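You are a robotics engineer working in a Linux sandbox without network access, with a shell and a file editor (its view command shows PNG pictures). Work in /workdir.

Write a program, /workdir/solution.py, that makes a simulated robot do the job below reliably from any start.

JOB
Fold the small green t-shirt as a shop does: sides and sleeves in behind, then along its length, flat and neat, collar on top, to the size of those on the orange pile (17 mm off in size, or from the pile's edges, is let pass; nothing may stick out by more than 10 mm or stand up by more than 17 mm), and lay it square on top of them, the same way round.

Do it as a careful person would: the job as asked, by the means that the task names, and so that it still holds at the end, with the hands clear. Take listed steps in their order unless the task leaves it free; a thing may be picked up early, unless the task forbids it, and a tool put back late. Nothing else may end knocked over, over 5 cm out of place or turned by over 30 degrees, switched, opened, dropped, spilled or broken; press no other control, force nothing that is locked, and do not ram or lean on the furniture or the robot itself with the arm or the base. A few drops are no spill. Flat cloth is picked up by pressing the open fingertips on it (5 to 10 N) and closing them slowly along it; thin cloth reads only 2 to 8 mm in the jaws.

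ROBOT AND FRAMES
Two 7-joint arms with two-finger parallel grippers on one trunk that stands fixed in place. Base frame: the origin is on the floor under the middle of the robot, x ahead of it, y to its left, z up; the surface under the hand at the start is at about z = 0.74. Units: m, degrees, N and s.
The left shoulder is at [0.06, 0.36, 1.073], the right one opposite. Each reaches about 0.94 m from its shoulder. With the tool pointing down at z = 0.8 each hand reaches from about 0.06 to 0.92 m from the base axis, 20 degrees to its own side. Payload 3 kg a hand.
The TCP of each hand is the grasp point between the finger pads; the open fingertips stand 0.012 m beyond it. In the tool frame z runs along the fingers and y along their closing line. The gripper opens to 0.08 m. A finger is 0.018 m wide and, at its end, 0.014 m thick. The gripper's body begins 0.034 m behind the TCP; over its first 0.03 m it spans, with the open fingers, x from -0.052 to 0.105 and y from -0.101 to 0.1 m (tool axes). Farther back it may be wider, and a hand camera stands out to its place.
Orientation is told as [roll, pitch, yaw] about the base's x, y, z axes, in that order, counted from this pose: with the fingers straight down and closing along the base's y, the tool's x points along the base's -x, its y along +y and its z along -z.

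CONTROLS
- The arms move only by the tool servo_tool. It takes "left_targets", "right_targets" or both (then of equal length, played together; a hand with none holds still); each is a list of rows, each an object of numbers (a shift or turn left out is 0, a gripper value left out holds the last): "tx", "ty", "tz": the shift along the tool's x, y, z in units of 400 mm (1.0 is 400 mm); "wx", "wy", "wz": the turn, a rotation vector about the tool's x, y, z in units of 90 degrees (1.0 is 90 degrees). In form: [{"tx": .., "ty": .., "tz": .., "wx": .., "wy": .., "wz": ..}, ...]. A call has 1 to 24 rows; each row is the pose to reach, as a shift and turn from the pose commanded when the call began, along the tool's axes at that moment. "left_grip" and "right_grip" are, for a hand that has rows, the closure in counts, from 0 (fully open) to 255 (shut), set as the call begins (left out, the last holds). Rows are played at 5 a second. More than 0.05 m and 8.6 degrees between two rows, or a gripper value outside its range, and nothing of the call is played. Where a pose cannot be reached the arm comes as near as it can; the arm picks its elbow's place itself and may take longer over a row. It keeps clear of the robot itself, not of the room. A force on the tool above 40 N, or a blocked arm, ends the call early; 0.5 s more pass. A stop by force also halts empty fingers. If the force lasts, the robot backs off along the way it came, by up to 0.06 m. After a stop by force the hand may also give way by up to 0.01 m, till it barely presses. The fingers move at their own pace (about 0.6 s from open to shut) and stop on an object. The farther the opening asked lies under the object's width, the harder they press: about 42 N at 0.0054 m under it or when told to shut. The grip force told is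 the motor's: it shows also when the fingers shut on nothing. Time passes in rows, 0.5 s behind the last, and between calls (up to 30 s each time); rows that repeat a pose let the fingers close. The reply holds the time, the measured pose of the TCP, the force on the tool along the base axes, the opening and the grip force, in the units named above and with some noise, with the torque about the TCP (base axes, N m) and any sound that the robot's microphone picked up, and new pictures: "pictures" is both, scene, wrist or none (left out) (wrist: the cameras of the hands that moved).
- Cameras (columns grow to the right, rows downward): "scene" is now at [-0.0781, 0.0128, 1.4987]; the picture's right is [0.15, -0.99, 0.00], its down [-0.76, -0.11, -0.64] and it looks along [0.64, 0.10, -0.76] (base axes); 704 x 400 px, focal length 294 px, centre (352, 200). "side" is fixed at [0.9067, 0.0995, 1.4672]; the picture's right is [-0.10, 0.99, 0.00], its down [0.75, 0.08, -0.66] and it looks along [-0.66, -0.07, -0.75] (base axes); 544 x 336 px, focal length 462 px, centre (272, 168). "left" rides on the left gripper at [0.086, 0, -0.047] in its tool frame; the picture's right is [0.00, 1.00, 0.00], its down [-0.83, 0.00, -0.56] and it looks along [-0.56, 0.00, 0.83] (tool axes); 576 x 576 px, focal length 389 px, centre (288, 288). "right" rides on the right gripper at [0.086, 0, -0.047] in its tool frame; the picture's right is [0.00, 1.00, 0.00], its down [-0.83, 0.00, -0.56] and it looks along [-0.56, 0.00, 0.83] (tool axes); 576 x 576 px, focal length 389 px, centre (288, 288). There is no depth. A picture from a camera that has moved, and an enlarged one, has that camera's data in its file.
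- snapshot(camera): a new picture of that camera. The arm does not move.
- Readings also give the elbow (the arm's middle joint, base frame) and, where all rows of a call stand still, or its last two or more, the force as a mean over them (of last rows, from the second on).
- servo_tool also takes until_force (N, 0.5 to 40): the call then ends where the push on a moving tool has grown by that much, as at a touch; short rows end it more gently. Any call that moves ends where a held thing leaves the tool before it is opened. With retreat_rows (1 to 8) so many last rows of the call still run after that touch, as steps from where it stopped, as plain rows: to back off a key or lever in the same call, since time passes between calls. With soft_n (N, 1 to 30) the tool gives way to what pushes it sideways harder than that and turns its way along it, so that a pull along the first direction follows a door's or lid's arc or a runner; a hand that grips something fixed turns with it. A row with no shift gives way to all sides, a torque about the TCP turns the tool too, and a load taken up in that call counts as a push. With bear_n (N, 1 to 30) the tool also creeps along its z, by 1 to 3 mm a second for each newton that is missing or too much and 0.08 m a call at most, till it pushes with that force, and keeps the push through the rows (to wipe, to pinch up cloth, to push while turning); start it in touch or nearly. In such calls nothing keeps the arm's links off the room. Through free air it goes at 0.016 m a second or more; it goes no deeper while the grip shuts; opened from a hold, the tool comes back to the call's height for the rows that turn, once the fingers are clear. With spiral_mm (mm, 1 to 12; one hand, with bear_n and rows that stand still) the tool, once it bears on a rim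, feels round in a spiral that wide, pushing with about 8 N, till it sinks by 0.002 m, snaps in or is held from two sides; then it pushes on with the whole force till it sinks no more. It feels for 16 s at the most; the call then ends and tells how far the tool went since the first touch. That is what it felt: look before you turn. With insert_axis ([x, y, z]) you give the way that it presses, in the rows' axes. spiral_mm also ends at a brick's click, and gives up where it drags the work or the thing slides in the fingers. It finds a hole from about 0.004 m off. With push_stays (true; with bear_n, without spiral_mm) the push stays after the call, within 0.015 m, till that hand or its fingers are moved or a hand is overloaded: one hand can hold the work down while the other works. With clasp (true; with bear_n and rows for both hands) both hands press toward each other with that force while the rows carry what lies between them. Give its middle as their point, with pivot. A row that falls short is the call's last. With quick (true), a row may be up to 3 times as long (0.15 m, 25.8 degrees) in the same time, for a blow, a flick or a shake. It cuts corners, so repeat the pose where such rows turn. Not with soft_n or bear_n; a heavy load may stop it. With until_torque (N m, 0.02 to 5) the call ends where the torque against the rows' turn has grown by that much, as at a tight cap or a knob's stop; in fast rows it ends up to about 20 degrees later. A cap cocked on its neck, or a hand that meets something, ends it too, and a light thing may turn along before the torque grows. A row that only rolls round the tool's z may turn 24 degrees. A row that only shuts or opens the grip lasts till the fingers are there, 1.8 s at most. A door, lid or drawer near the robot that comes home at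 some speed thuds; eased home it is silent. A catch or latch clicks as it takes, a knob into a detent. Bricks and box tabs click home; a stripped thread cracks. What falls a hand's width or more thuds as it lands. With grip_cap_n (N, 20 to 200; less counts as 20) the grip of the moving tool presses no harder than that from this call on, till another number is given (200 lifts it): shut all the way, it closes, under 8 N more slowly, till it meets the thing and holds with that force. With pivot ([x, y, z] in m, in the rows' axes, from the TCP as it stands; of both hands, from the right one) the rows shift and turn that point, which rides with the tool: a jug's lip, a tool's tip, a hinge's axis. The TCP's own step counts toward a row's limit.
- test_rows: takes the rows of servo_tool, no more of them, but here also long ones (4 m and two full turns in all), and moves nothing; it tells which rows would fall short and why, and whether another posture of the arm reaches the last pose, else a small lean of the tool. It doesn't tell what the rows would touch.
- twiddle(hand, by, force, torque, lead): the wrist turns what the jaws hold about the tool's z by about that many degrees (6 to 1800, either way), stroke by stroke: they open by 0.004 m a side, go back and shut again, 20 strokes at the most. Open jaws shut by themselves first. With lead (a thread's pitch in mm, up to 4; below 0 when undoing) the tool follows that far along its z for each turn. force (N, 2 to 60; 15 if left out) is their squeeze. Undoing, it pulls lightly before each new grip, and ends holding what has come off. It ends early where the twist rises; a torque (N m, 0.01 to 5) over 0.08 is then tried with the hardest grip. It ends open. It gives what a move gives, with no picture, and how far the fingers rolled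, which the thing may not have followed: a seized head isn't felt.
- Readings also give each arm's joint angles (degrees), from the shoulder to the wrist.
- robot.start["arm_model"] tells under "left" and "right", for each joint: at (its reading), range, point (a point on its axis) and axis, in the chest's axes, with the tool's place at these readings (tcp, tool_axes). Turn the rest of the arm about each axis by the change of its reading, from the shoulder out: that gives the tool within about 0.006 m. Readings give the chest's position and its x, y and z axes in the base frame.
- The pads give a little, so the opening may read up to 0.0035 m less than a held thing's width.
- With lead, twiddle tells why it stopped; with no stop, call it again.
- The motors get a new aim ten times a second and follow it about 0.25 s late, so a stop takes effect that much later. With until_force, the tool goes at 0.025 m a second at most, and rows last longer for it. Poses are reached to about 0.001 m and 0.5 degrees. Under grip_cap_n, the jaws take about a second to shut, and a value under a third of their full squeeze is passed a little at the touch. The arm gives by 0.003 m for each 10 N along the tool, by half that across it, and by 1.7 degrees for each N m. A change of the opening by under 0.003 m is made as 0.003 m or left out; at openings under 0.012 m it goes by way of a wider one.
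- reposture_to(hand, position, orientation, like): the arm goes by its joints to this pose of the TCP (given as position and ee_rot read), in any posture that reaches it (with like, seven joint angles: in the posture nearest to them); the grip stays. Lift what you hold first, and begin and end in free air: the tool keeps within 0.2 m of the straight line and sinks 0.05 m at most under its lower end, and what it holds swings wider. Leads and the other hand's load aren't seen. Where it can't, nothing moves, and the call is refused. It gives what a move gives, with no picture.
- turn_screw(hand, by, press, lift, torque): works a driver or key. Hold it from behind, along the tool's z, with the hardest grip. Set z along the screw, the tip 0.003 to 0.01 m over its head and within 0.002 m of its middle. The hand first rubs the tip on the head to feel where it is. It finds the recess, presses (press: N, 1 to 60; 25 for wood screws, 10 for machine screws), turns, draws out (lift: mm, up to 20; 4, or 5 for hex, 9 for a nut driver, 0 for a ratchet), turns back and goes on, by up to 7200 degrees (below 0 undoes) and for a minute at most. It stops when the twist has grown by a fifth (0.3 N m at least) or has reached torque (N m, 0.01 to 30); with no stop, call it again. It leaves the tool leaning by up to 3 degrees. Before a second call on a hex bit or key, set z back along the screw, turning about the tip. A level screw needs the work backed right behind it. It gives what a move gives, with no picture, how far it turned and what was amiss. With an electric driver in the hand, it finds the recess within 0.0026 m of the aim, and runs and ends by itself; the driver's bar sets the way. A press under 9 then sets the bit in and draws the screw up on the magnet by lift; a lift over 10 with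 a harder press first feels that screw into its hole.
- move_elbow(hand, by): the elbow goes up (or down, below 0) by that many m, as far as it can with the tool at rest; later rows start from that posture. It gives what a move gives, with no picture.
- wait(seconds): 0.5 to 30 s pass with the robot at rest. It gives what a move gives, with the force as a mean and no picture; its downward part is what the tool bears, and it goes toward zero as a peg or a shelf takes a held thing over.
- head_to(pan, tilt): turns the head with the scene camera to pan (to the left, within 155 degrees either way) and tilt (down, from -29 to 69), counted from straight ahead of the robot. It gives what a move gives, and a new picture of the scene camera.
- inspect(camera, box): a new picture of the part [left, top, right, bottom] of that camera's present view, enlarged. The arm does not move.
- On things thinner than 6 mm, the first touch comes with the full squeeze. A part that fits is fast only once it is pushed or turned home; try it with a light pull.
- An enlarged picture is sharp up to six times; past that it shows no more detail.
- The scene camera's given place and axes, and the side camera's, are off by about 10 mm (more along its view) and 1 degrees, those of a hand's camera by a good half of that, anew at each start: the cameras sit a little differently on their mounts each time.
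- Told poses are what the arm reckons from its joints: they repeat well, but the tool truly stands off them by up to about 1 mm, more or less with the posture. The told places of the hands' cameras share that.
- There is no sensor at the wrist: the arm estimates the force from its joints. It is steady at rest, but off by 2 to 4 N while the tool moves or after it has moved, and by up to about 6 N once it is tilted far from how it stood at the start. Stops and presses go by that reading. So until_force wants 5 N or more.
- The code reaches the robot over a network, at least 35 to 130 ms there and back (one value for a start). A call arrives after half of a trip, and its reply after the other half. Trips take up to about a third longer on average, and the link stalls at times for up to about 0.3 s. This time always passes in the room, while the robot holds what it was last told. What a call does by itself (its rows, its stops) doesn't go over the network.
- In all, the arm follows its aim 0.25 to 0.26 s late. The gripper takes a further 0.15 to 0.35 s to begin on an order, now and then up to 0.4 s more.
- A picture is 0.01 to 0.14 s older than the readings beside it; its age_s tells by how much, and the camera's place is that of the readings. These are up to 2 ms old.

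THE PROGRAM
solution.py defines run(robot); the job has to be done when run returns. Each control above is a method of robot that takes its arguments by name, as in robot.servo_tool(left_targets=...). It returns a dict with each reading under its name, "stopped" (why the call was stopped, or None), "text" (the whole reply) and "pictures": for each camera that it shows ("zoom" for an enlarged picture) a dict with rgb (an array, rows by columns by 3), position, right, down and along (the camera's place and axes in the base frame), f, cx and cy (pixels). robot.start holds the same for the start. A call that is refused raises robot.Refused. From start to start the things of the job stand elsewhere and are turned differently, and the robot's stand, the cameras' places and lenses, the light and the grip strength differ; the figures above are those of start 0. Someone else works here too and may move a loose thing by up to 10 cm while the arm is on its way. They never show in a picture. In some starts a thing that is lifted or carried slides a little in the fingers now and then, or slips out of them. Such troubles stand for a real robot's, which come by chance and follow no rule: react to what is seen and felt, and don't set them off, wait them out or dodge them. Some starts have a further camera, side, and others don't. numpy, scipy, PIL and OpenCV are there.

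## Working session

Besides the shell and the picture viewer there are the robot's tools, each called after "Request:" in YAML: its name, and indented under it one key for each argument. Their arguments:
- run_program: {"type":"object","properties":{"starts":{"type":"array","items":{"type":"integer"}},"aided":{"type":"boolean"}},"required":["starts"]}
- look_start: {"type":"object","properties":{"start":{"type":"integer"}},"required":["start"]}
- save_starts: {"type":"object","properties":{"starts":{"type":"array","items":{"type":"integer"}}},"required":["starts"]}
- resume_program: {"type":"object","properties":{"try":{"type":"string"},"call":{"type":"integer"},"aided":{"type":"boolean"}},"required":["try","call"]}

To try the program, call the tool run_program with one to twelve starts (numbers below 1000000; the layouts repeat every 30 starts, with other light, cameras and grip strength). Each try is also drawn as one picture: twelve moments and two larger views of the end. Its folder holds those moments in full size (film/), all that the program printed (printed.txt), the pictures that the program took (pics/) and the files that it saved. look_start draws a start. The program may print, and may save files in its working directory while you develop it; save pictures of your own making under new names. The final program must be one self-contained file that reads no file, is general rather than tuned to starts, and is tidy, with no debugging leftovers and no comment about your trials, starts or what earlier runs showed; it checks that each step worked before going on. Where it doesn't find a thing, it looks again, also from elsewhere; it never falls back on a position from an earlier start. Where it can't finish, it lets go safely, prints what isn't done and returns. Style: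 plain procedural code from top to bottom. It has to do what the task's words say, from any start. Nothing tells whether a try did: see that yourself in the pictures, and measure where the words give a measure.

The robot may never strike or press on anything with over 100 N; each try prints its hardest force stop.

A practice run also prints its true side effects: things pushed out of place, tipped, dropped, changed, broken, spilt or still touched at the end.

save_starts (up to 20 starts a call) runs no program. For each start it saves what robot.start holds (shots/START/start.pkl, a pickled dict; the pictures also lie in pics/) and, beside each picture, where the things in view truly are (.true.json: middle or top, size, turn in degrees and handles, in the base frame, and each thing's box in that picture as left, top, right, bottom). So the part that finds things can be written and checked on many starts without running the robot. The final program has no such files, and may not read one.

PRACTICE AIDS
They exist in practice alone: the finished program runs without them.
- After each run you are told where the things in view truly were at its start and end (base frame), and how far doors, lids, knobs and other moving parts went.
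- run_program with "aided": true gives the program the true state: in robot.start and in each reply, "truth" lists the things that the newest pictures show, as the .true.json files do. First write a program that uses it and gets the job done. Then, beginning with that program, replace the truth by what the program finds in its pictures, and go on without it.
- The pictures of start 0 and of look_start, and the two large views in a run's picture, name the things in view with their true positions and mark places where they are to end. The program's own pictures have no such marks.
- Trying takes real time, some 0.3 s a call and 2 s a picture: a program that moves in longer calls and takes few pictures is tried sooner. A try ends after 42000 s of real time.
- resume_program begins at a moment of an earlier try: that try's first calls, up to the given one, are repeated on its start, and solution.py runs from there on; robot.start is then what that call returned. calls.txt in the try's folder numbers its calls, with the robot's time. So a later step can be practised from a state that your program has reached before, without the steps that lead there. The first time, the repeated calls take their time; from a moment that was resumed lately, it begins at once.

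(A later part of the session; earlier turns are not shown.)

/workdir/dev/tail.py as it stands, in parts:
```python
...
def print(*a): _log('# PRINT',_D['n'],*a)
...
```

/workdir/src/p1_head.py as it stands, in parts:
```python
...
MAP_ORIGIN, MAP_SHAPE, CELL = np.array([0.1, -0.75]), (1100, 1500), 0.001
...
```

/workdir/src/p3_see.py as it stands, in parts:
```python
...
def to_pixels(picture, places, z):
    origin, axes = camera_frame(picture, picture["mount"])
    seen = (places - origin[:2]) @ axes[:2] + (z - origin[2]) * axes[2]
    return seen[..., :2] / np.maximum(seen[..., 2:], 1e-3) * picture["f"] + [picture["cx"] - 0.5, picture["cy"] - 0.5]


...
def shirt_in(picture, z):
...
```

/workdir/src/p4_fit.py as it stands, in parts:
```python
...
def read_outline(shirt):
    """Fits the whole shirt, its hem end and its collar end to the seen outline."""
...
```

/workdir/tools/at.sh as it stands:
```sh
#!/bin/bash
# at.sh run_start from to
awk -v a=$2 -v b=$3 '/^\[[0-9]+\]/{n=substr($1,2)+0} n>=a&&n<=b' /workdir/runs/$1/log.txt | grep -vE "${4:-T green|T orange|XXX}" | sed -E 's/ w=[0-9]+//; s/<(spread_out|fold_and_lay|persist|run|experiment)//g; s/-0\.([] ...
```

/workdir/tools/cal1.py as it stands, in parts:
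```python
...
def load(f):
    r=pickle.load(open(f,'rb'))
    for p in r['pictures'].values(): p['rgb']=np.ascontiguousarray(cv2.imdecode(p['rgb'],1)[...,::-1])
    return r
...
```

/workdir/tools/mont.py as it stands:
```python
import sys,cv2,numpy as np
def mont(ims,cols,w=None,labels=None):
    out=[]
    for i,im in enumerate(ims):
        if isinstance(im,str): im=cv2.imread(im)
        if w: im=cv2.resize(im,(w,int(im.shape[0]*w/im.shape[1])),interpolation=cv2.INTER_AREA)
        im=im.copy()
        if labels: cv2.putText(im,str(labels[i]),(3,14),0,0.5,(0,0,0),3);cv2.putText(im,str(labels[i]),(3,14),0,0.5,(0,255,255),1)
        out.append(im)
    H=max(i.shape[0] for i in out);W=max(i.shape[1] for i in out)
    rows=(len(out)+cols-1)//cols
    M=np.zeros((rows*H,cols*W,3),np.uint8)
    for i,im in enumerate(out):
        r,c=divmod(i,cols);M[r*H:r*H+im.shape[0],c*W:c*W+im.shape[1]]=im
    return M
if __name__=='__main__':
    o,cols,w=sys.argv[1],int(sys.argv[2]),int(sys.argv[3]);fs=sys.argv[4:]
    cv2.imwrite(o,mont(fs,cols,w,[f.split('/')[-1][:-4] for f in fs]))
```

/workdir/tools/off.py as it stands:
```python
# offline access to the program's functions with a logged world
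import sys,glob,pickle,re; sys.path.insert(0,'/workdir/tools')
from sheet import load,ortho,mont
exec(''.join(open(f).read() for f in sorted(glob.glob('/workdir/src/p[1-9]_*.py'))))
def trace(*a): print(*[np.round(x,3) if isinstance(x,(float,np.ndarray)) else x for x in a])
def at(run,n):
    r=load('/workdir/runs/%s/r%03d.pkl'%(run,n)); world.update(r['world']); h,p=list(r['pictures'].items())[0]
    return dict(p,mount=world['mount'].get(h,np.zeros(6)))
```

View /workdir/view/a1.png

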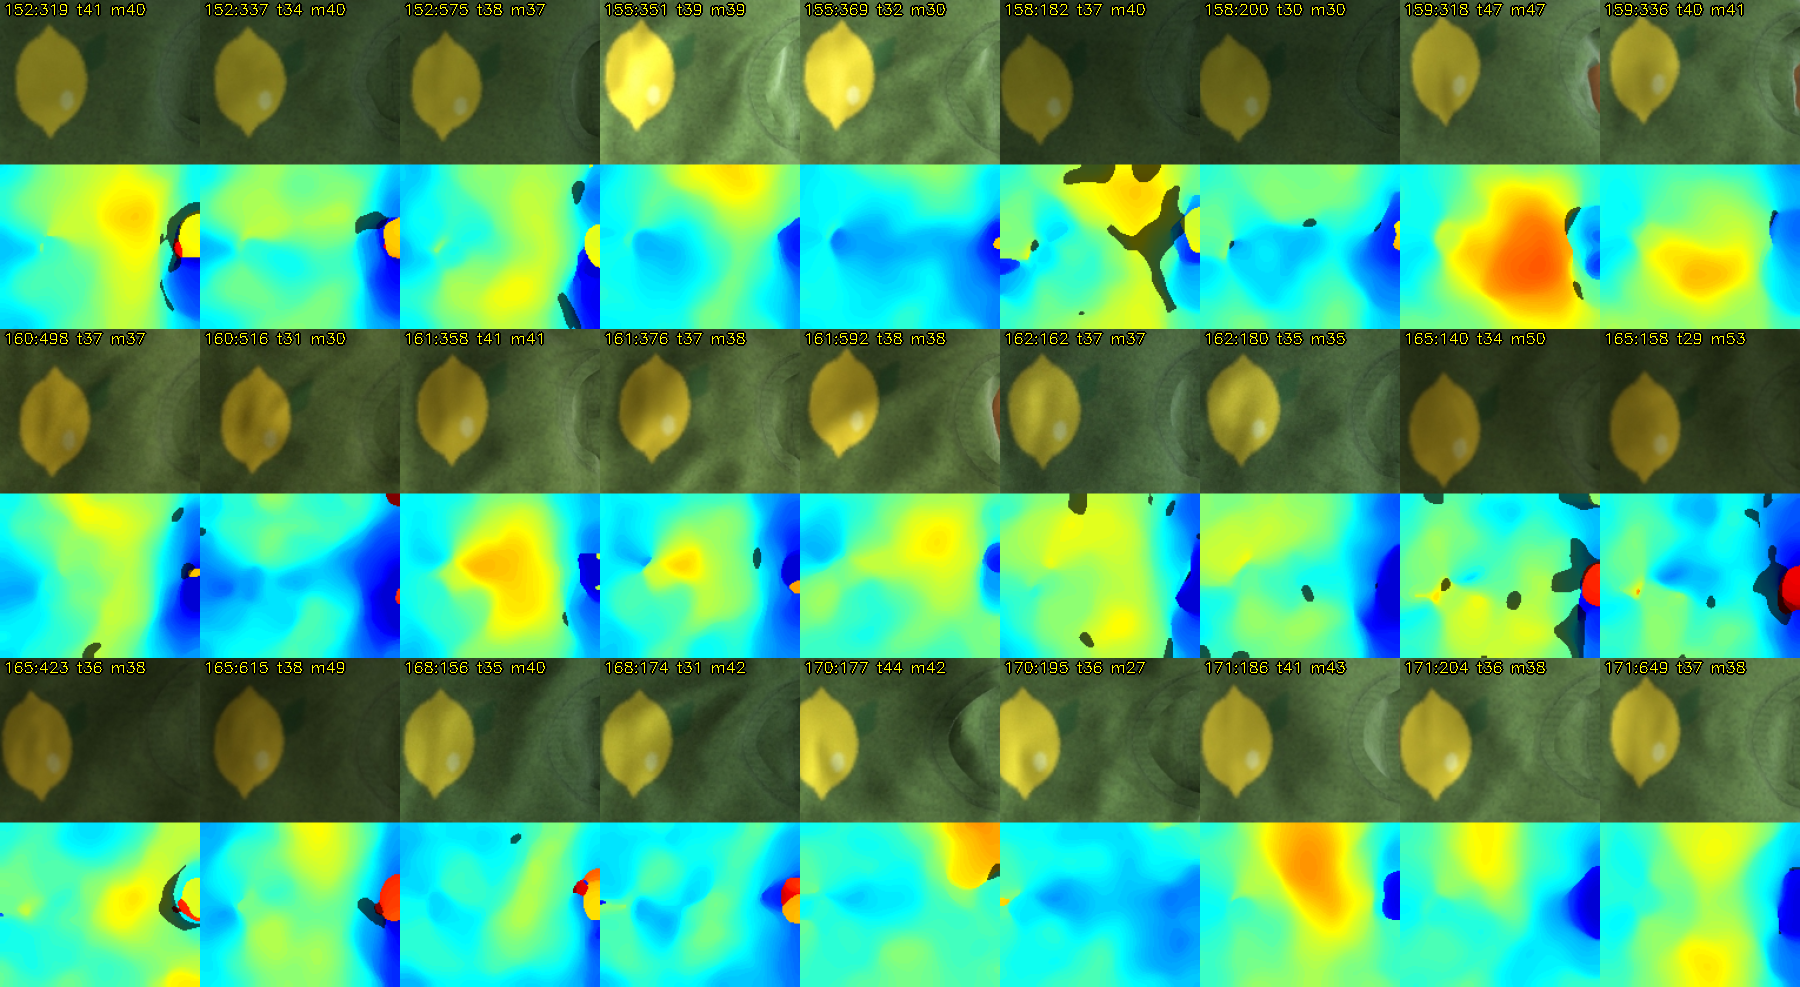

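```bash
cd /workdir && tools/at.sh 025_start152 374 381 | cut -c1-230; tools/at.sh 025_start161 154 160 | cut -c1-230; tools/at.sh 025_start160 306 316 | grep -v "^    q" | cut -c1-230; grep -h " tail " runs/02[45]_*/log.txt | awk '{print $4}' | tr '\n' ' '
```

```text
[374] t=735.0 stay<pinch<hold_by_tip_and_tail<shake_out l:[0.4008,0.5209,1.051][0,0,-60] F[-3,-1,-3] w0.04 r:[0.5231,0.1316,0.7623][0,0,122] F[2,0,7] w0.0041 
    q [-23,-29,-2,151,-1,58,-84] [30,50,19,95,-23,39,-62]
# 374 pinch [0.0041]
[375] t=740.4 carry<hold_by_tip_and_tail<shake_out l:[0.4008,0.5208,1.051][0,0,-60] F[-3,0,-2] w0.04 r:[0.5072,0.1302,1.2][6,-5,0] F[1,0,-1] w0.0039 
    q [-23,-29,-2,151,-1,58,-84] [37,14,12,83,-3,75,49]
[376] t=743.7 carry<hold_by_tip_and_tail<shake_out l:[0.4007,0.521,1.051][0,0,-60] F[-3,0,0] w0.04 r:[0.5056,-0.1995,0.9488][0,0,0] F[2,1,-2] w0.0039 
    q [-23,-29,-2,151,-1,58,-84] [20,-2,0,141,-1,41,20]
[377] t=745.8 hold_by_tip_and_tail<shake_out l:[0.436,0.1094,1.013][0,34,-180] F[-3,-1,0] w0.04 r:[0.5055,-0.1994,0.9486][0,0,0] F[1,-1,-2] w0.0039 
    q [2,-24,34,159,-26,15,-119] [20,-2,0,141,-1,41,20]
[378] t=745.8 photograph<hold_by_tip_and_tail<shake_out 
# 378 tail [0.5493,-0.01] [0.2383,0.9712]
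[379] t=748.8 pinch<hold_by_tip_and_tail<shake_out l:[0.5416,-0.0169,0.8842][-2,-3,-21] F[-5,1,-1] w0.04 r:[0.51,-0.2101,0.9478][0,1,-3] F[1,-2,-2] w0.0039 STOP stopped in row 10 (right hand): the force on the tool passed its limi
    TXT stops so far: 1, the hardest at 40 N
    TXT stopped in row 10 (right hand): the force on the tool passed its limit at 40 N (the readings are from after the stop) (hand on the other arm); the commanded pose is now the measured one
    q [1,30,39,115,-28,40,35] [19,-1,-1,140,1,42,21]
# PRINT 379 Spreading the shirt: a move was stopped: stopped in row 10 (right hand): the force on the tool passed its limit at 40 N (the readings are from after the stop) (hand on the other arm); the commanded pose is now the meas
# PRINT 379 While putting the shirt down: the hands would meet.
[380] t=750.0 stay<put_down_and_clear l:[0.5418,-0.0159,0.8843][-1,-2,-20] F[-3,0,-1] w0.04 r:[0.51,-0.2101,0.9476][0,1,-3] F[1,1,-1] w0.0399 
    TXT stops so far: 1, the hardest at 40 N
    q [1,30,39,115,-28,41,36] [19,-1,-1,140,1,42,20]
[381] t=752.5 park<put_down_and_clear l:[0.5414,-0.0166,0.8845][-1,-2,-20] F[-4,-1,-1] w0.04 r:[0.3987,-0.5198,1.049][0,0,60] F[1,1,0] w0.0799 
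    TXT stops so far: 1, the hardest at 40 N
    q [1,30,39,115,-28,41,36] [6,-34,-29,151,-18,60,-70]
[154] t=309.1 carry<hold_by_tip_and_tail<shake_out l:[0.3996,0.5195,1.048][0,0,-60] F[1,0,2] w0.04 r:[0.5558,0.2056,1.2][18,-14,-2] F[1,-1,-2] w0.0044 
    q [-24,-29,-2,151,-1,58,-84] [40,23,10,75,-4,59,50]
[155] t=312.7 carry<hold_by_tip_and_tail<shake_out l:[0.3999,0.5196,1.048][0,0,-60] F[1,1,2] w0.04 r:[0.5558,-0.1223,0.947][0,0,0] F[2,0,0] w0.0043 
    q [-24,-29,-2,151,-1,58,-84] [23,10,3,126,-1,44,26]
[156] t=314.7 hold_by_tip_and_tail<shake_out l:[0.4844,0.1885,1.014][0,34,-180] F[1,-1,1] w0.04 r:[0.5556,-0.1219,0.947][0,0,0] F[0,0,0] w0.0043 
    q [-2,-21,23,160,-29,9,-130] [23,10,3,126,-1,44,26]
[157] t=314.7 photograph<hold_by_tip_and_tail<shake_out 
# 157 tail [0.5566,0.0384] [-0.2088,0.978]
# PRINT 157 Spreading the shirt: the hands would meet.
[158] t=319.8 put_down_and_clear l:[0.4855,0.1875,1.014][0,34,-180] F[2,-1,0] w0.04 r:[0.6054,0.1273,0.9233][0,0,0] F[1,0,0] w0.0043 
    TXT right hand out of reach, approached as far as the arm can: row 8 (row 8: the arm would meet the other arm; short by 0.011 m and 0.0 degrees)
    q [-2,-20,23,160,-29,8,-130] [1,65,68,75,-60,77,68]
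# PRINT 158 While putting the shirt down: a hand fell short of its place.
[159] t=321.1 stay<put_down_and_clear l:[0.4854,0.188,1.014][0,34,-180] F[2,-1,0] w0.04 r:[0.6051,0.1272,0.9233][0,0,0] F[1,0,0] w0.0403 
    q [-2,-21,23,160,-29,8,-130] [0,65,68,76,-60,77,68]
[160] t=324.5 park<put_down_and_clear l:[0.4013,0.5201,1.05][0,0,-60] F[1,-1,1] w0.08 r:[0.6051,0.1273,0.9232][0,0,0] F[0,0,-1] w0.0403 
    q [-23,-29,-2,151,-1,58,-85] [1,65,68,76,-60,77,68]
[306] t=616.5 hold_by_tip_and_tail<shake_out l:[0.4878,0.1097,1.014][0,34,-180] F[1,0,1] w0.0399 r:[0.5575,-0.2001,0.9476][0,0,0] F[0,2,0] w0.0027 
    TXT hardest press of base, trunk or arm so far: 40 N
    TXT stops so far: 3, the hardest at 55 N
[307] t=616.5 photograph<hold_by_tip_and_tail<shake_out 
# 307 tail [0.5415,0.1285] [0.2563,0.9666]
[308] t=620.0 pinch<hold_by_tip_and_tail<shake_out l:[0.537,0.1158,0.8803][0,0,-15] F[1,-1,-1] w0.0399 r:[0.5576,-0.2002,0.9476][0,0,0] F[0,2,0] w0.0027 
    TXT hardest press of base, trunk or arm so far: 40 N
    TXT stops so far: 3, the hardest at 55 N
[309] t=621.0 pinch<hold_by_tip_and_tail<shake_out l:[0.5388,0.1174,0.8107][0,0,-15] F[1,-2,0] w0.0399 r:[0.5575,-0.2002,0.9477][0,0,0] F[0,1,0] w0.0027 
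    TXT hardest press of base, trunk or arm so far: 40 N
    TXT stops so far: 3, the hardest at 55 N
[310] t=623.6 pinch<hold_by_tip_and_tail<shake_out l:[0.5384,0.1175,0.7588][0,0,-15] F[1,-1,-1] w0.0399 r:[0.5576,-0.2002,0.9476][0,0,0] F[0,2,0] w0.0027 
    TXT hardest press of base, trunk or arm so far: 40 N
    TXT stops so far: 3, the hardest at 55 N
[311] t=624.8 stay<pinch<hold_by_tip_and_tail<shake_out l:[0.5391,0.117,0.7554][0,0,-15] F[0,-1,9] w0.0399 r:[0.5575,-0.2002,0.9477][0,0,0] F[0,2,0] w0.0027 
    TXT hardest press of base, trunk or arm so far: 40 N
    TXT stops so far: 3, the hardest at 55 N
[312] t=625.9 stay<pinch<hold_by_tip_and_tail<shake_out l:[0.5388,0.116,0.7558][0,0,-15] F[0,-3,8] w0.0 r:[0.5575,-0.2002,0.9476][0,0,0] F[0,2,-1] w0.0027 
    TXT hardest press of base, trunk or arm so far: 40 N
    TXT stops so far: 3, the hardest at 55 N
[313] t=627.2 stay<pinch<hold_by_tip_and_tail<shake_out l:[0.5388,0.1165,0.7558][0,0,-15] F[0,-3,7] w0.0 r:[0.5575,-0.2002,0.9476][0,0,0] F[0,2,-1] w0.0027 
    TXT hardest press of base, trunk or arm so far: 40 N
    TXT stops so far: 3, the hardest at 55 N
# 313 pinch [0]
[314] t=629.3 stay<pinch<hold_by_tip_and_tail<shake_out l:[0.5393,0.1163,0.7573][0,0,-15] F[1,-1,-1] w0.0399 r:[0.5576,-0.2002,0.9476][0,0,0] F[0,2,0] w0.0027 
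    TXT hardest press of base, trunk or arm so far: 40 N
    TXT stops so far: 3, the hardest at 55 N
[315] t=630.2 pinch<hold_by_tip_and_tail<shake_out l:[0.5379,0.1167,0.8214][0,0,-15] F[2,0,0] w0.0399 r:[0.5578,-0.2001,0.9475][0,0,0] F[0,1,-1] w0.0027 
    TXT hardest press of base, trunk or arm so far: 40 N
    TXT stops so far: 3, the hardest at 55 N
# PRINT 315 Spreading the shirt: the fingers caught too little cloth.
# PRINT 315 While putting the shirt down: the hands would meet.
[316] t=631.6 stay<put_down_and_clear l:[0.5384,0.1166,0.8216][0,0,-15] F[1,0,0] w0.0399 r:[0.5575,-0.2001,0.9476][0,0,0] F[0,1,0] w0.0396 
    TXT hardest press of base, trunk or arm so far: 40 N
    TXT stops so far: 3, the hardest at 55 N
[0.5346,0.1735] [0.5304,0.135] [0.4718,0.1485] [0.5595,0.2425] [0.5132,0.1324] [0.5283,0.1486] [0.5489,0.2337] [0.6829,0.1458] [0.4611,0.1488] [0.6004,0.1554] [0.6067,0.2624] [0.5667,0.1297] [0.5275,0.221] [0.5167,0.2184] [0.57,0.2997] [0.4876,0.1468] [0.4407,0.148] [0.4125,0.1508] [0.5493,-0.01] [0.5269,-0.0182] [0.4632,0.024] [0.5007,0.1432] [0.5294,0.1397] [0.6177,0.205] [0.4389,0.168] [0.573,0.1824] [0.5238,0.1513] [0.6556,0.1346] [0.5372,0.1666] [0.5352,0.1953] [0.6089,0.1282] [0.6117,0.1705] [0.5825,0.196] [0.583,0.1492] [0.6005,0.1885] [0.4818,0.2078] [0.5272,0.038] [0.5518,0.1825] [0.5589,0.1536] [0.4506,0.1036] [0.4721,0.1906] [0.5415,0.1285] [0.5697,0.124] [0.5521,0.162] [0.5826,0.2376] [0.5566,0.0384] [0.576,0.2146] [0.5555,0.2707] [0.609,0.2516] [0.4522,0.1844] [0.4672,0.113] [0.456,0.15] [0.4911,0.2191] [0.4978,-0.0541] [0.4551,0.0559] [0.4267,0.0789] [0.4626,0.0739] [0.4797,0.2027] [0.6838,0.1504] [0.6976,0.0195] [0.5657,0.229] [0.5749,0.0518] [0.6167,0.2375] [0.4447,0.286] [0.5239,0.244] [0.5474,0.2611] [0.5975,0.262] [0.5213,0.195] [0.4591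,0.0854] [0.4548,0.138] [0.4626,0.201] [0.4678,0.1457] [0.4852,0.1475] [0.4431,-0.0201] 
```

```bash
cd /workdir && tools/at.sh 025_start164 183 229 | grep -v "^    q" | cut -c1-250; grep "# [0-9]* \(pile\|survey\)" runs/025_start164/log.txt | head -4;  tools/at.sh 025_start164 277 286 | cut -c1-250
```

```text
[183] t=358.7 photograph<look_down<search<find_shirt<read_packet 
# 183 packet [0.7419,0.0167] -5.051 [0.2125,0.1823] [[0.642,0.1147],[0.6339,-0.0645]]
[184] t=362.0 travel<turn_packet l:[0.7318,0.0188,0.8196][0,0,-5] F[0,1,-1] w0.0799 r:[0.4004,-0.5207,1.05][0,0,60] F[0,0,-1] w0.0799 
[185] t=364.7 turn_packet l:[0.7325,0.0173,0.7661][0,0,-5] F[1,0,2] w0.0799 r:[0.4001,-0.5206,1.05][0,0,60] F[0,1,-1] w0.0799 
[186] t=366.1 stay<turn_packet l:[0.7328,0.0171,0.7638][0,0,-5] F[0,0,6] w0.0795 r:[0.4001,-0.5206,1.05][0,0,60] F[0,0,-1] w0.0799 
[187] t=371.4 turn_packet l:[0.6586,0.1018,0.7622][0,0,-173] F[3,-3,6] w0.0795 r:[0.4,-0.5207,1.05][0,0,60] F[0,1,-1] w0.0799 
[188] t=372.5 turn_packet l:[0.6522,0.1091,0.7621][0,0,173] F[1,-2,7] w0.0795 r:[0.4001,-0.5207,1.05][0,0,60] F[0,1,-2] w0.0799 
[189] t=373.6 turn_packet l:[0.6512,0.1108,0.8388][0,0,173] F[0,0,-1] w0.0799 r:[0.4007,-0.5204,1.05][0,0,60] F[1,0,0] w0.0799 
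[190] t=375.4 travel<look_down<search<find_shirt l:[0.5778,0.1096,1.093][0,34,180] F[-1,-1,-2] w0.0799 r:[0.4,-0.5193,1.05][0,0,60] F[0,-1,-1] w0.0799 
[191] t=375.4 photograph<look_down<search<find_shirt<read_packet 
# 191 packet [0.6412,0.1085] 179.5 [0.2121,0.1815] [[0.7472,0.0181],[0.7452,0.1949]]
[192] t=378.2 travel<look_down<search<find_pile l:[0.4004,0.5203,1.049][0,0,-60] F[2,0,0] w0.0799 r:[0.7182,-0.3632,1.154][0,34,-180] F[-2,-1,-1] w0.0799 
[193] t=378.2 photograph<look_down<search<find_pile<slide_pile 
# 193 pile [0.7982,-0.3633] -14.66 [0.2227,0.1848] [0.0112,0.0186,0.0176,0.0167] True
# 193 push right 90 [0.7019,-0.1118] 26.59 0.1473
[194] t=383.0 travel<push<slide_pile<fetch_pile l:[0.4011,0.5199,1.05][0,0,-60] F[0,0,-1] w0.0799 r:[0.7651,-0.4886,0.9773][0,30,-105] F[0,0,0] w0.0799 
[195] t=383.0 photograph<push<slide_pile<fetch_pile 
# 195 pile [0.7977,-0.3637] -14.15 [0.2218,0.1846] [0.0111,0.0189,0.0183,0.0155] False
[196] t=384.7 push<slide_pile<fetch_pile l:[0.4011,0.52,1.05][0,0,-60] F[0,0,0] w0.0799 r:[0.7658,-0.488,0.8373][0,30,-105] F[0,0,0] w0.0799 
[197] t=388.5 push<slide_pile<fetch_pile l:[0.401,0.5202,1.05][0,0,-60] F[0,0,0] w0.0799 r:[0.7662,-0.4877,0.7569][0,30,-105] F[0,0,-1] w0.0799 
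[198] t=393.9 push<slide_pile<fetch_pile l:[0.4009,0.5201,1.05][0,0,-60] F[0,0,0] w0.0799 r:[0.7615,-0.2354,0.7583][0,30,-69] F[2,1,-2] w0.0799 
[199] t=395.0 push<slide_pile<fetch_pile l:[0.401,0.5201,1.05][0,0,-60] F[0,0,0] w0.0799 r:[0.7486,-0.2051,0.7579][0,30,-64] F[0,0,-1] w0.0799 
[200] t=397.0 push<slide_pile<fetch_pile l:[0.4012,0.5201,1.05][0,0,-60] F[0,0,-1] w0.0799 r:[0.7619,-0.232,0.858][0,30,-64] F[1,0,-3] w0.0799 
[201] t=400.7 travel<look_down<search<find_pile l:[0.3998,0.5202,1.05][0,0,-60] F[0,0,0] w0.0799 r:[0.6213,-0.1116,1.153][0,34,-180] F[0,0,0] w0.0799 
[202] t=400.7 photograph<look_down<search<find_pile<slide_pile 
# 202 pile [0.7503,-0.0908] 21.04 [0.2224,0.1863] [0.0165,0.0128,0.0197,0.0181] True
# 202 push right -90 [0.7554,-0.1706] 16.24 0.0431
[203] t=403.4 travel<push<slide_pile<fetch_pile l:[0.3994,0.5194,1.05][0,0,-60] F[0,0,0] w0.0799 r:[0.7047,0.0297,0.9766][-4,29,110] F[-1,0,-1] w0.0799 
[204] t=403.4 photograph<push<slide_pile<fetch_pile 
# 204 pile [0.7504,-0.0875] 20.44 [0.2224,0.1865] [0.0189,0.0096,0.0175,0.0178] False
[205] t=405.1 push<slide_pile<fetch_pile l:[0.3996,0.5192,1.05][0,0,-60] F[1,-1,-1] w0.0799 r:[0.7036,0.0295,0.8375][0,30,111] F[0,-1,0] w0.0799 
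[206] t=408.9 push<slide_pile<fetch_pile l:[0.3994,0.5193,1.05][0,0,-60] F[1,-1,-1] w0.0799 r:[0.7051,0.0308,0.759][0,30,111] F[0,0,3] w0.0799 
[207] t=412.5 push<slide_pile<fetch_pile l:[0.3996,0.5193,1.05][0,0,-60] F[1,-1,0] w0.0799 r:[0.7257,-0.0706,0.7551][0,30,106] F[-1,1,-1] w0.0799 
[208] t=414.4 push<slide_pile<fetch_pile l:[0.3996,0.5195,1.05][0,0,-60] F[0,-1,0] w0.0799 r:[0.7173,-0.0421,0.855][0,30,106] F[-1,1,-1] w0.0799 
[209] t=416.8 travel<look_down<search<find_pile l:[0.4002,0.5203,1.05][0,0,-60] F[1,1,0] w0.0799 r:[0.6769,-0.1703,1.154][0,34,-180] F[-1,1,0] w0.0799 
[210] t=416.8 photograph<look_down<search<find_pile<slide_pile 
# 210 pile [0.7761,-0.1691] 14.12 [0.2222,0.1866] [0.0173,0.012,0.019,0.0177] True
# PRINT 210 This attempt is given up: the pile would not slide into both hands' reach.
[211] t=418.8 stay<put_down_and_clear l:[0.4,0.5203,1.05][0,0,-60] F[0,1,0] w0.04 r:[0.6768,-0.1701,1.154][0,34,-180] F[-1,0,0] w0.04 
[212] t=420.5 park<put_down_and_clear l:[0.4,0.5195,1.05][0,0,-60] F[2,0,-2] w0.0799 r:[0.6768,-0.17,1.154][0,34,-180] F[-1,0,0] w0.04 
[213] t=421.5 park<put_down_and_clear<<module> l:[0.4,0.5199,1.05][0,0,-60] F[2,0,-2] w0.0799 r:[0.6768,-0.17,1.154][0,34,-180] F[-1,0,0] w0.04 
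[214] t=424.5 park<put_down_and_clear l:[0.3999,0.5195,1.05][0,0,-60] F[0,0,-1] w0.0799 r:[0.398,-0.5186,1.052][0,0,60] F[0,1,-1] w0.0799 
[215] t=425.4 park<put_down_and_clear<<module> l:[0.3998,0.5196,1.05][0,0,-60] F[0,0,-2] w0.0799 r:[0.3997,-0.5202,1.05][0,0,60] F[0,0,-1] w0.0799 
[216] t=428.0 travel<look_down<search<find_shirt l:[0.6271,0.2225,1.171][0,34,-180] F[0,0,0] w0.0799 r:[0.4,-0.5199,1.05][0,0,60] F[1,-1,-1] w0.0799 
[217] t=428.0 photograph<look_down<search<find_shirt<clear_the_pile 
[218] t=429.7 travel<look_down<search<find_shirt l:[0.5654,0.1061,1.174][0,34,180] F[0,1,-1] w0.0799 r:[0.3999,-0.5198,1.05][0,0,60] F[-1,0,-1] w0.0799 
[219] t=429.7 photograph<look_down<search<find_shirt<clear_the_pile 
[220] t=432.5 travel<look_down<search<find_pile l:[0.3999,0.5195,1.048][0,0,-60] F[2,0,-1] w0.0799 r:[0.6971,-0.1701,1.155][0,34,180] F[0,-1,-1] w0.0799 
[221] t=432.5 photograph<look_down<search<find_pile<slide_pile 
# 221 pile [0.7771,-0.1703] 14.24 [0.2231,0.1868] [0.0169,0.0121,0.0197,0.0171] True
# 221 push right -90 [0.7953,-0.3687] -3.765 0.0223
[222] t=435.1 travel<push<slide_pile<return_pile l:[0.4,0.5199,1.05][0,0,-60] F[1,0,1] w0.0799 r:[0.7456,-0.0451,0.9766][-4,29,103] F[-1,-1,0] w0.0799 
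[223] t=435.1 photograph<push<slide_pile<return_pile<clear_the_pile 
# 223 pile [0.7762,-0.1677] 14.11 [0.2226,0.1878] [0.0185,0.0112,0.0186,0.017] False
[224] t=436.7 push<slide_pile<return_pile<clear_the_pile l:[0.3998,0.5199,1.05][0,0,-60] F[0,0,1] w0.0799 r:[0.745,-0.045,0.8385][0,30,104] F[-1,1,-1] w0.0799 
[225] t=440.5 push<slide_pile<return_pile<clear_the_pile l:[0.4,0.5199,1.05][0,0,-60] F[1,1,0] w0.0799 r:[0.7453,-0.0451,0.7564][0,30,104] F[-1,0,0] w0.0799 
[226] t=445.3 push<slide_pile<return_pile<clear_the_pile l:[0.4,0.5199,1.05][0,0,-60] F[1,1,0] w0.0799 r:[0.8024,-0.2647,0.757][0,30,86] F[-2,0,-2] w0.0799 
[227] t=447.2 push<slide_pile<return_pile<clear_the_pile l:[0.4002,0.5198,1.05][0,0,-60] F[2,1,0] w0.0799 r:[0.8038,-0.2337,0.8561][0,30,86] F[-2,0,-2] w0.0799 
[228] t=449.6 travel<look_down<search<find_pile l:[0.4001,0.5202,1.05][0,0,-60] F[0,0,1] w0.0799 r:[0.7141,-0.3675,1.155][0,34,-180] F[0,-1,-1] w0.0799 
[229] t=449.6 photograph<look_down<search<find_pile<slide_pile 
# 229 pile [0.797,-0.3726] -6.091 [0.223,0.1854] [0.0112,0.019,0.0177,0.0178] True
# 229 attempt 2
# 16 survey left 6 [-0.0027,0.0038,0.0002,0.0052,0.0052,0.0014,0.52,-0.0085] 0.7756
# 30 survey right 6 [-0.0016,0.0062,-0.0012,-0.0068,-0.0079,-0.0013,0.5179,-0.0017] 0.664
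# 32 pile [0.7951,-0.3627] -13.73 [0.2219,0.1832] [0.0135,0.0174,0.0164,0.0156] False
# 34 pile [0.7985,-0.363] -14.29 [0.223,0.1847] [0.0116,0.0188,0.0175,0.0164] True
[277] t=561.2 stay<let_go<lay_toward_robot<hold_by_hem l:[0.568,0.2011,0.758][0,0,-90] F[0,0,0] w0.0196 r:[0.5702,-0.0995,0.7569][0,0,89] F[-1,0,0] w0.02 
    q [-3,34,17,127,-26,22,-54] [20,36,6,120,-9,24,-56]
[278] t=562.8 let_go<lay_toward_robot<hold_by_hem l:[0.5287,0.2017,0.8179][0,0,-90] F[1,0,-1] w0.0196 r:[0.5302,-0.0987,0.8169][0,0,89] F[0,0,0] w0.02 
    q [-7,21,23,138,-20,25,-57] [20,24,8,130,-8,27,-55]
[279] t=565.0 travel<look_down<search<find_shirt l:[0.6655,0.0494,1.175][0,34,180] F[-1,-1,0] w0.0799 r:[0.399,-0.5201,1.05][0,0,60] F[-1,0,-1] w0.0795 
    q [-6,8,38,105,-32,42,-131] [-8,-30,-17,151,-10,59,-77]
[280] t=565.0 photograph<look_down<search<find_shirt 
# 280 look hem 0.9144 0.9946 0.7163 True 0.1365 [0.1942,0.2106]
[281] t=565.0 all_in_reach<<genexpr><side_paths<carry_side<turn_over l:[0.6655,0.0494,1.175][0,34,180] F[-1,-1,0] w0.0799 r:[0.399,-0.5201,1.05][0,0,60] F[-1,0,-1] w0.0795 
    TXT left hand would fall short: row 3, 6, 7, 8 (row 3: the arm would meet the other arm; short by 0.025 m and 0.0 degrees; another posture of the arm reaches the last pose)
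    TXT right hand would fall short: row 3 (row 3: the arm would meet the other arm; short by 0.025 m and 0.0 degrees; another posture of the arm reaches the last pose)
[282] t=565.0 all_in_reach<<genexpr><side_paths<carry_side<turn_over l:[0.6655,0.0494,1.175][0,34,180] F[-1,-1,0] w0.0799 r:[0.399,-0.5201,1.05][0,0,60] F[-1,0,-1] w0.0795 
    TXT left hand would fall short: row 3, 4, 5 (row 3: the arm would meet the other arm; short by 0.03 m and 0.0 degrees; another posture of the arm reaches the last pose)
    TXT right hand would fall short: row 3, 4 (row 3: the arm would meet the other arm; short by 0.023 m and 0.0 degrees; another posture of the arm reaches the last pose)
[283] t=565.0 all_in_reach<<genexpr><side_paths<carry_side<turn_over l:[0.6655,0.0494,1.175][0,34,180] F[-1,-1,0] w0.0799 r:[0.399,-0.5201,1.05][0,0,60] F[-1,0,-1] w0.0795 
    TXT right hand would fall short: row 9, 10, 11 (row 9: joint 1 at its end (1 is at the shoulder); short by 0.162 m and 12.0 degrees; no clear posture reaches the last pose from here)
[284] t=565.0 all_in_reach<<genexpr><side_paths<carry_side<turn_over l:[0.6655,0.0494,1.175][0,34,180] F[-1,-1,0] w0.0799 r:[0.399,-0.5201,1.05][0,0,60] F[-1,0,-1] w0.0795 
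    TXT left hand would fall short: row 6, 7 (row 6: the arm would meet the other arm; short by 0.106 m and 0.0 degrees; another posture of the arm reaches the last pose)
    TXT right hand would fall short: row 9, 10, 11 (row 9: the arm would meet the other arm; short by 0.013 m and 1.0 degrees; no clear posture reaches the last pose from here)
[285] t=570.9 travel<pinch<carry_side<turn_over l:[0.7228,-0.0692,0.9073][6,-16,-20] F[2,-1,-4] w0.04 r:[0.5362,-0.1295,0.8971][-2,-18,6] F[-1,-3,-1] w0.0396 STOP stopped in row 14 (left hand): the arm was blocked (arm near the other arm); the comman
    TXT left hand out of reach, approached as far as the arm can: row 13 (row 13: the arm would meet the other arm; short by 0.015 m and 8.0 degrees)
    TXT right hand out of reach, approached as far as the arm can: row 13 (row 13: the arm would meet the other arm; short by 0.022 m and 3.0 degrees)
    TXT stops so far: 1
    TXT stopped in row 14 (left hand): the arm was blocked (arm near the other arm); the commanded pose is now the measured one
    q [4,58,48,73,-60,57,42] [4,10,20,140,-38,18,53]
# PRINT 285 Spreading the shirt: a move was stopped: stopped in row 14 (left hand): the arm was blocked (arm near the other arm); the commanded pose is now the measured one.
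[286] t=571.7 stay<put_down_and_clear l:[0.7215,-0.0711,0.911][6,-17,-21] F[1,0,-1] w0.04 r:[0.5359,-0.1294,0.8986][-2,-18,6] F[-1,-1,0] w0.0396 
    TXT stops so far: 1
    q [4,58,48,73,-60,57,42] [4,10,20,140,-38,18,53]
```

```bash
cd /workdir && cat > tools/cuff.py <<'EOF'
import sys; sys.path.insert(0,'/workdir/tools')
exec(open('/workdir/tools/off.py').read())
S=[]
for d in sorted(sum([glob.glob('/workdir/runs/'+q) for q in sys.argv[1].split(',')],[])):
    run=d.split('/')[-1]; looks=[]
    for l in open(d+'/log.txt'):
        w=l.split()
        if len(w)>3 and w[0]=='#' and w[2]=='look': looks.append((int(w[1]),w[3],w[7],eval(w[9])))
    k=0
    for i,(n,last,fu,r) in enumerate(looks):
        if last in('hem','side') and fu=='False' and i+1<len(looks) and looks[i+1][1]=='brush':
            j=i+1
            while j+1<len(looks) and looks[j+1][1]=='brush': j+=1
            k+=1
            if k>4: continue
            p=at(run,n); sh=shirt_in(p,0.745); fr=read_outline(sh)[0]; fr['u']=fr['u']*np.sign(fr['u'][1])
            for si,side in enumerate((1,-1)):
                if r[si]<0.23:
                    u,v=np.meshgrid(np.arange(0.05,0.26,CELL),np.arange(0.0,0.24,CELL))
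                    pl=fr['collar']+side*u[...,None]*fr['u']+v[...,None]*fr['v']
                    im=cv2.remap(p['rgb'],to_pixels(p,pl,0.745).astype(np.float32),None,cv2.INTER_LINEAR)
                    c=np.round((pl-MAP_ORIGIN)/CELL).astype(int); m=sh['mask'][c[...,0],c[...,1]]
                    S.append(dict(name='%s:%d%s'%(run[-3:],n,'LR'[si]),r0=r[si],r1=max(x[3][si] for x in looks[i+1:j+1]),im=im,m=m))
pickle.dump(S,open('/tmp/cuffs.pkl','wb')); print(len(S))
EOF
time python tools/cuff.py '024_*,025_*'
cat > /tmp/c2.py <<'EOF'
import sys,pickle,cv2,numpy as np; sys.path.insert(0,'/workdir/tools')
from mont import mont
S=pickle.load(open('/tmp/cuffs.pkl','rb'))
for s in S:
    g=cv2.GaussianBlur(np.log(s['im'].sum(2,dtype=np.float32)+10),(0,0),1.2)
    gr=cv2.morphologyEx(g,cv2.MORPH_BLACKHAT,np.ones((13,13),np.uint8))
    m=cv2.erode(s['m'].astype(np.uint8),np.ones((11,11),np.uint8))>0
    s['f']=(np.clip(gr-0.06,0,0.2)*m).sum()
S.sort(key=lambda s:s['f'])
cv2.imwrite('view/a1.png',mont([np.clip(s['im'][...,::-1]*(110/np.median(s['im'][s['m']][:,1])),0,255).astype(np.uint8) for s in S],12,160,['%s %d %d'%(s['name'],s['r1']*1000,s['f']) for s in S]))
EOF
python /tmp/c2.py
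```

```text
85
real	0m22.849s
user	0m22.387s
sys	0m0.824s
```

View /workdir/view/a1.png

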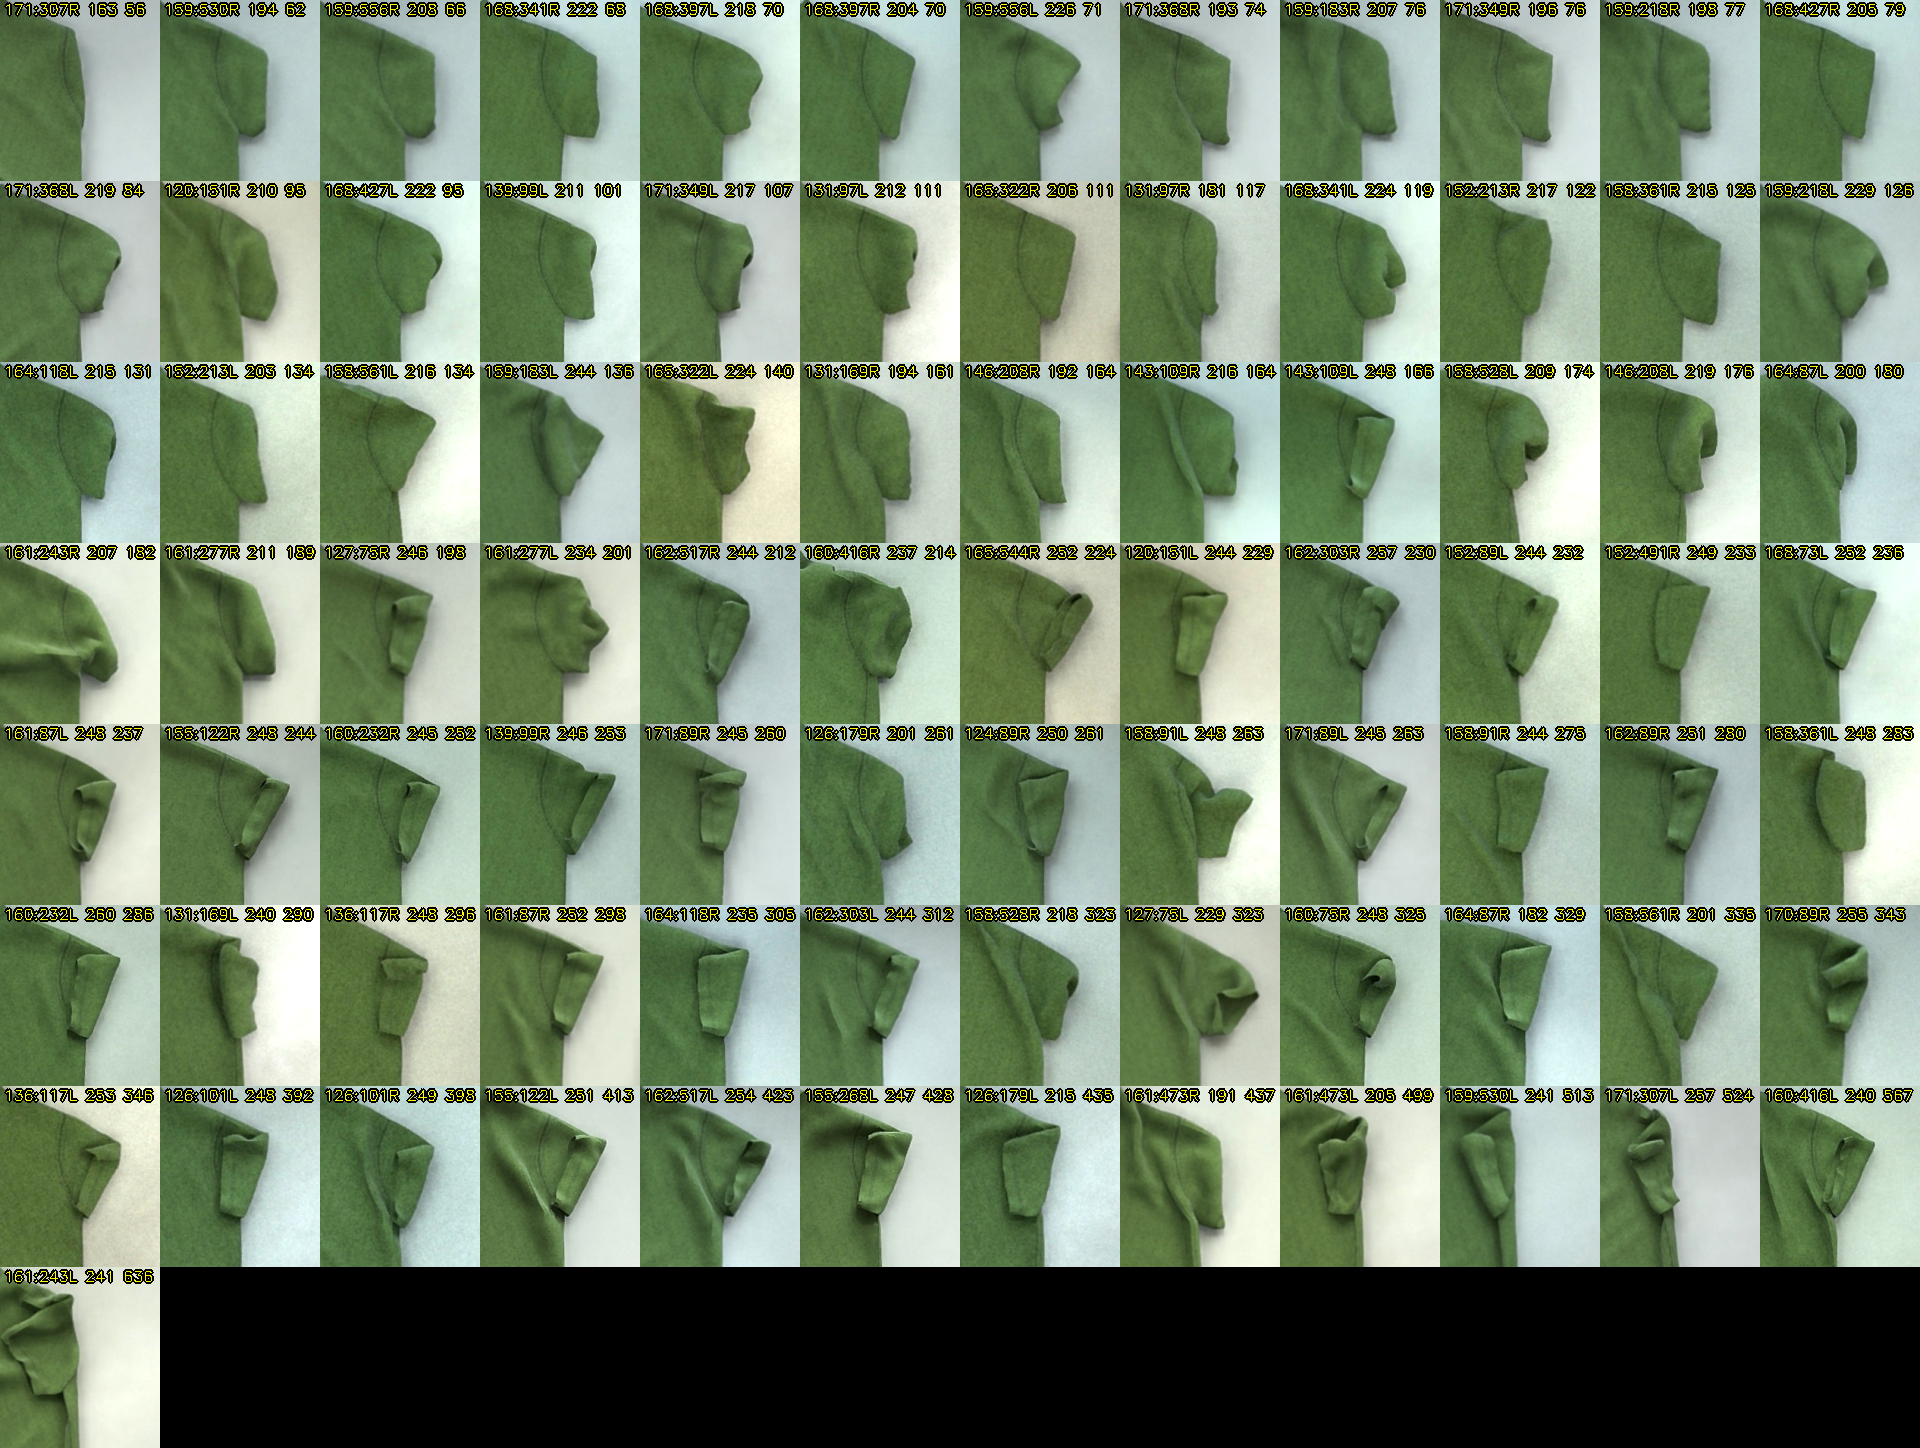

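```bash
cd /workdir && cat > /tmp/c3.py <<'EOF'
import sys,pickle,cv2,numpy as np
S=pickle.load(open('/tmp/cuffs.pkl','rb'))
top={'164:87R','126:179L','161:473L'}; skip={'161:277L','127:75L','159:183L','160:416R','158:91L'}
for sig,k,lo,u0 in ((1.2,13,0.06,75),(1.2,13,0.1,75),(1.2,13,0.1,85),(1.2,9,0.08,75),(1.2,9,0.08,95),(1.5,11,0.08,70),(2,13,0.06,75)):
  for s in S:
    g=cv2.GaussianBlur(np.log(s['im'].sum(2,dtype=np.float32)+10),(0,0),sig)
    gr=cv2.morphologyEx(g,cv2.MORPH_BLACKHAT,np.ones((k,k),np.uint8))
    m=cv2.erode(s['m'].astype(np.uint8),np.ones((11,11),np.uint8))>0
    s['f']=int(((gr>lo)*m)[40:190,u0:].sum())
  print(sig,k,lo,u0,'under',sorted(s['f'] for s in S if s['r1']<0.232 and s['name'] not in top|skip)[-12:],'top',sorted(s['f'] for s in S if (s['r1']>=0.232 or s['name'] in top) and s['name'] not in skip)[:10])
EOF
python /tmp/c3.py
```

```text
1.2 13 0.06 75 under [1730, 1753, 1817, 1835, 1845, 1853, 1878, 1883, 1935, 2133, 2306, 2439] top [928, 947, 1008, 1585, 1606, 1635, 1695, 1818, 1822, 1832]
1.2 13 0.1 75 under [713, 778, 803, 876, 893, 936, 973, 985, 992, 1046, 1099, 1103] top [679, 690, 744, 760, 868, 976, 1018, 1018, 1116, 1128]
1.2 13 0.1 85 under [494, 514, 533, 606, 627, 640, 655, 665, 698, 756, 819, 878] top [201, 229, 246, 396, 457, 524, 530, 566, 626, 794]
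1.2 9 0.08 75 under [566, 595, 605, 627, 630, 643, 693, 704, 748, 763, 808, 879] top [462, 485, 515, 653, 708, 764, 764, 766, 777, 803]
1.2 9 0.08 95 under [259, 266, 274, 297, 299, 302, 358, 369, 395, 417, 438, 528] top [0, 0, 4, 87, 161, 184, 224, 241, 243, 289]
1.5 11 0.08 70 under [711, 794, 844, 873, 895, 915, 978, 991, 1003, 1007, 1018, 1066] top [769, 857, 890, 999, 1083, 1094, 1121, 1176, 1219, 1247]
2 13 0.06 75 under [1115, 1131, 1138, 1275, 1341, 1364, 1366, 1376, 1394, 1400, 1500, 1644] top [858, 888, 918, 961, 1045, 1164, 1263, 1382, 1403, 1423]
```

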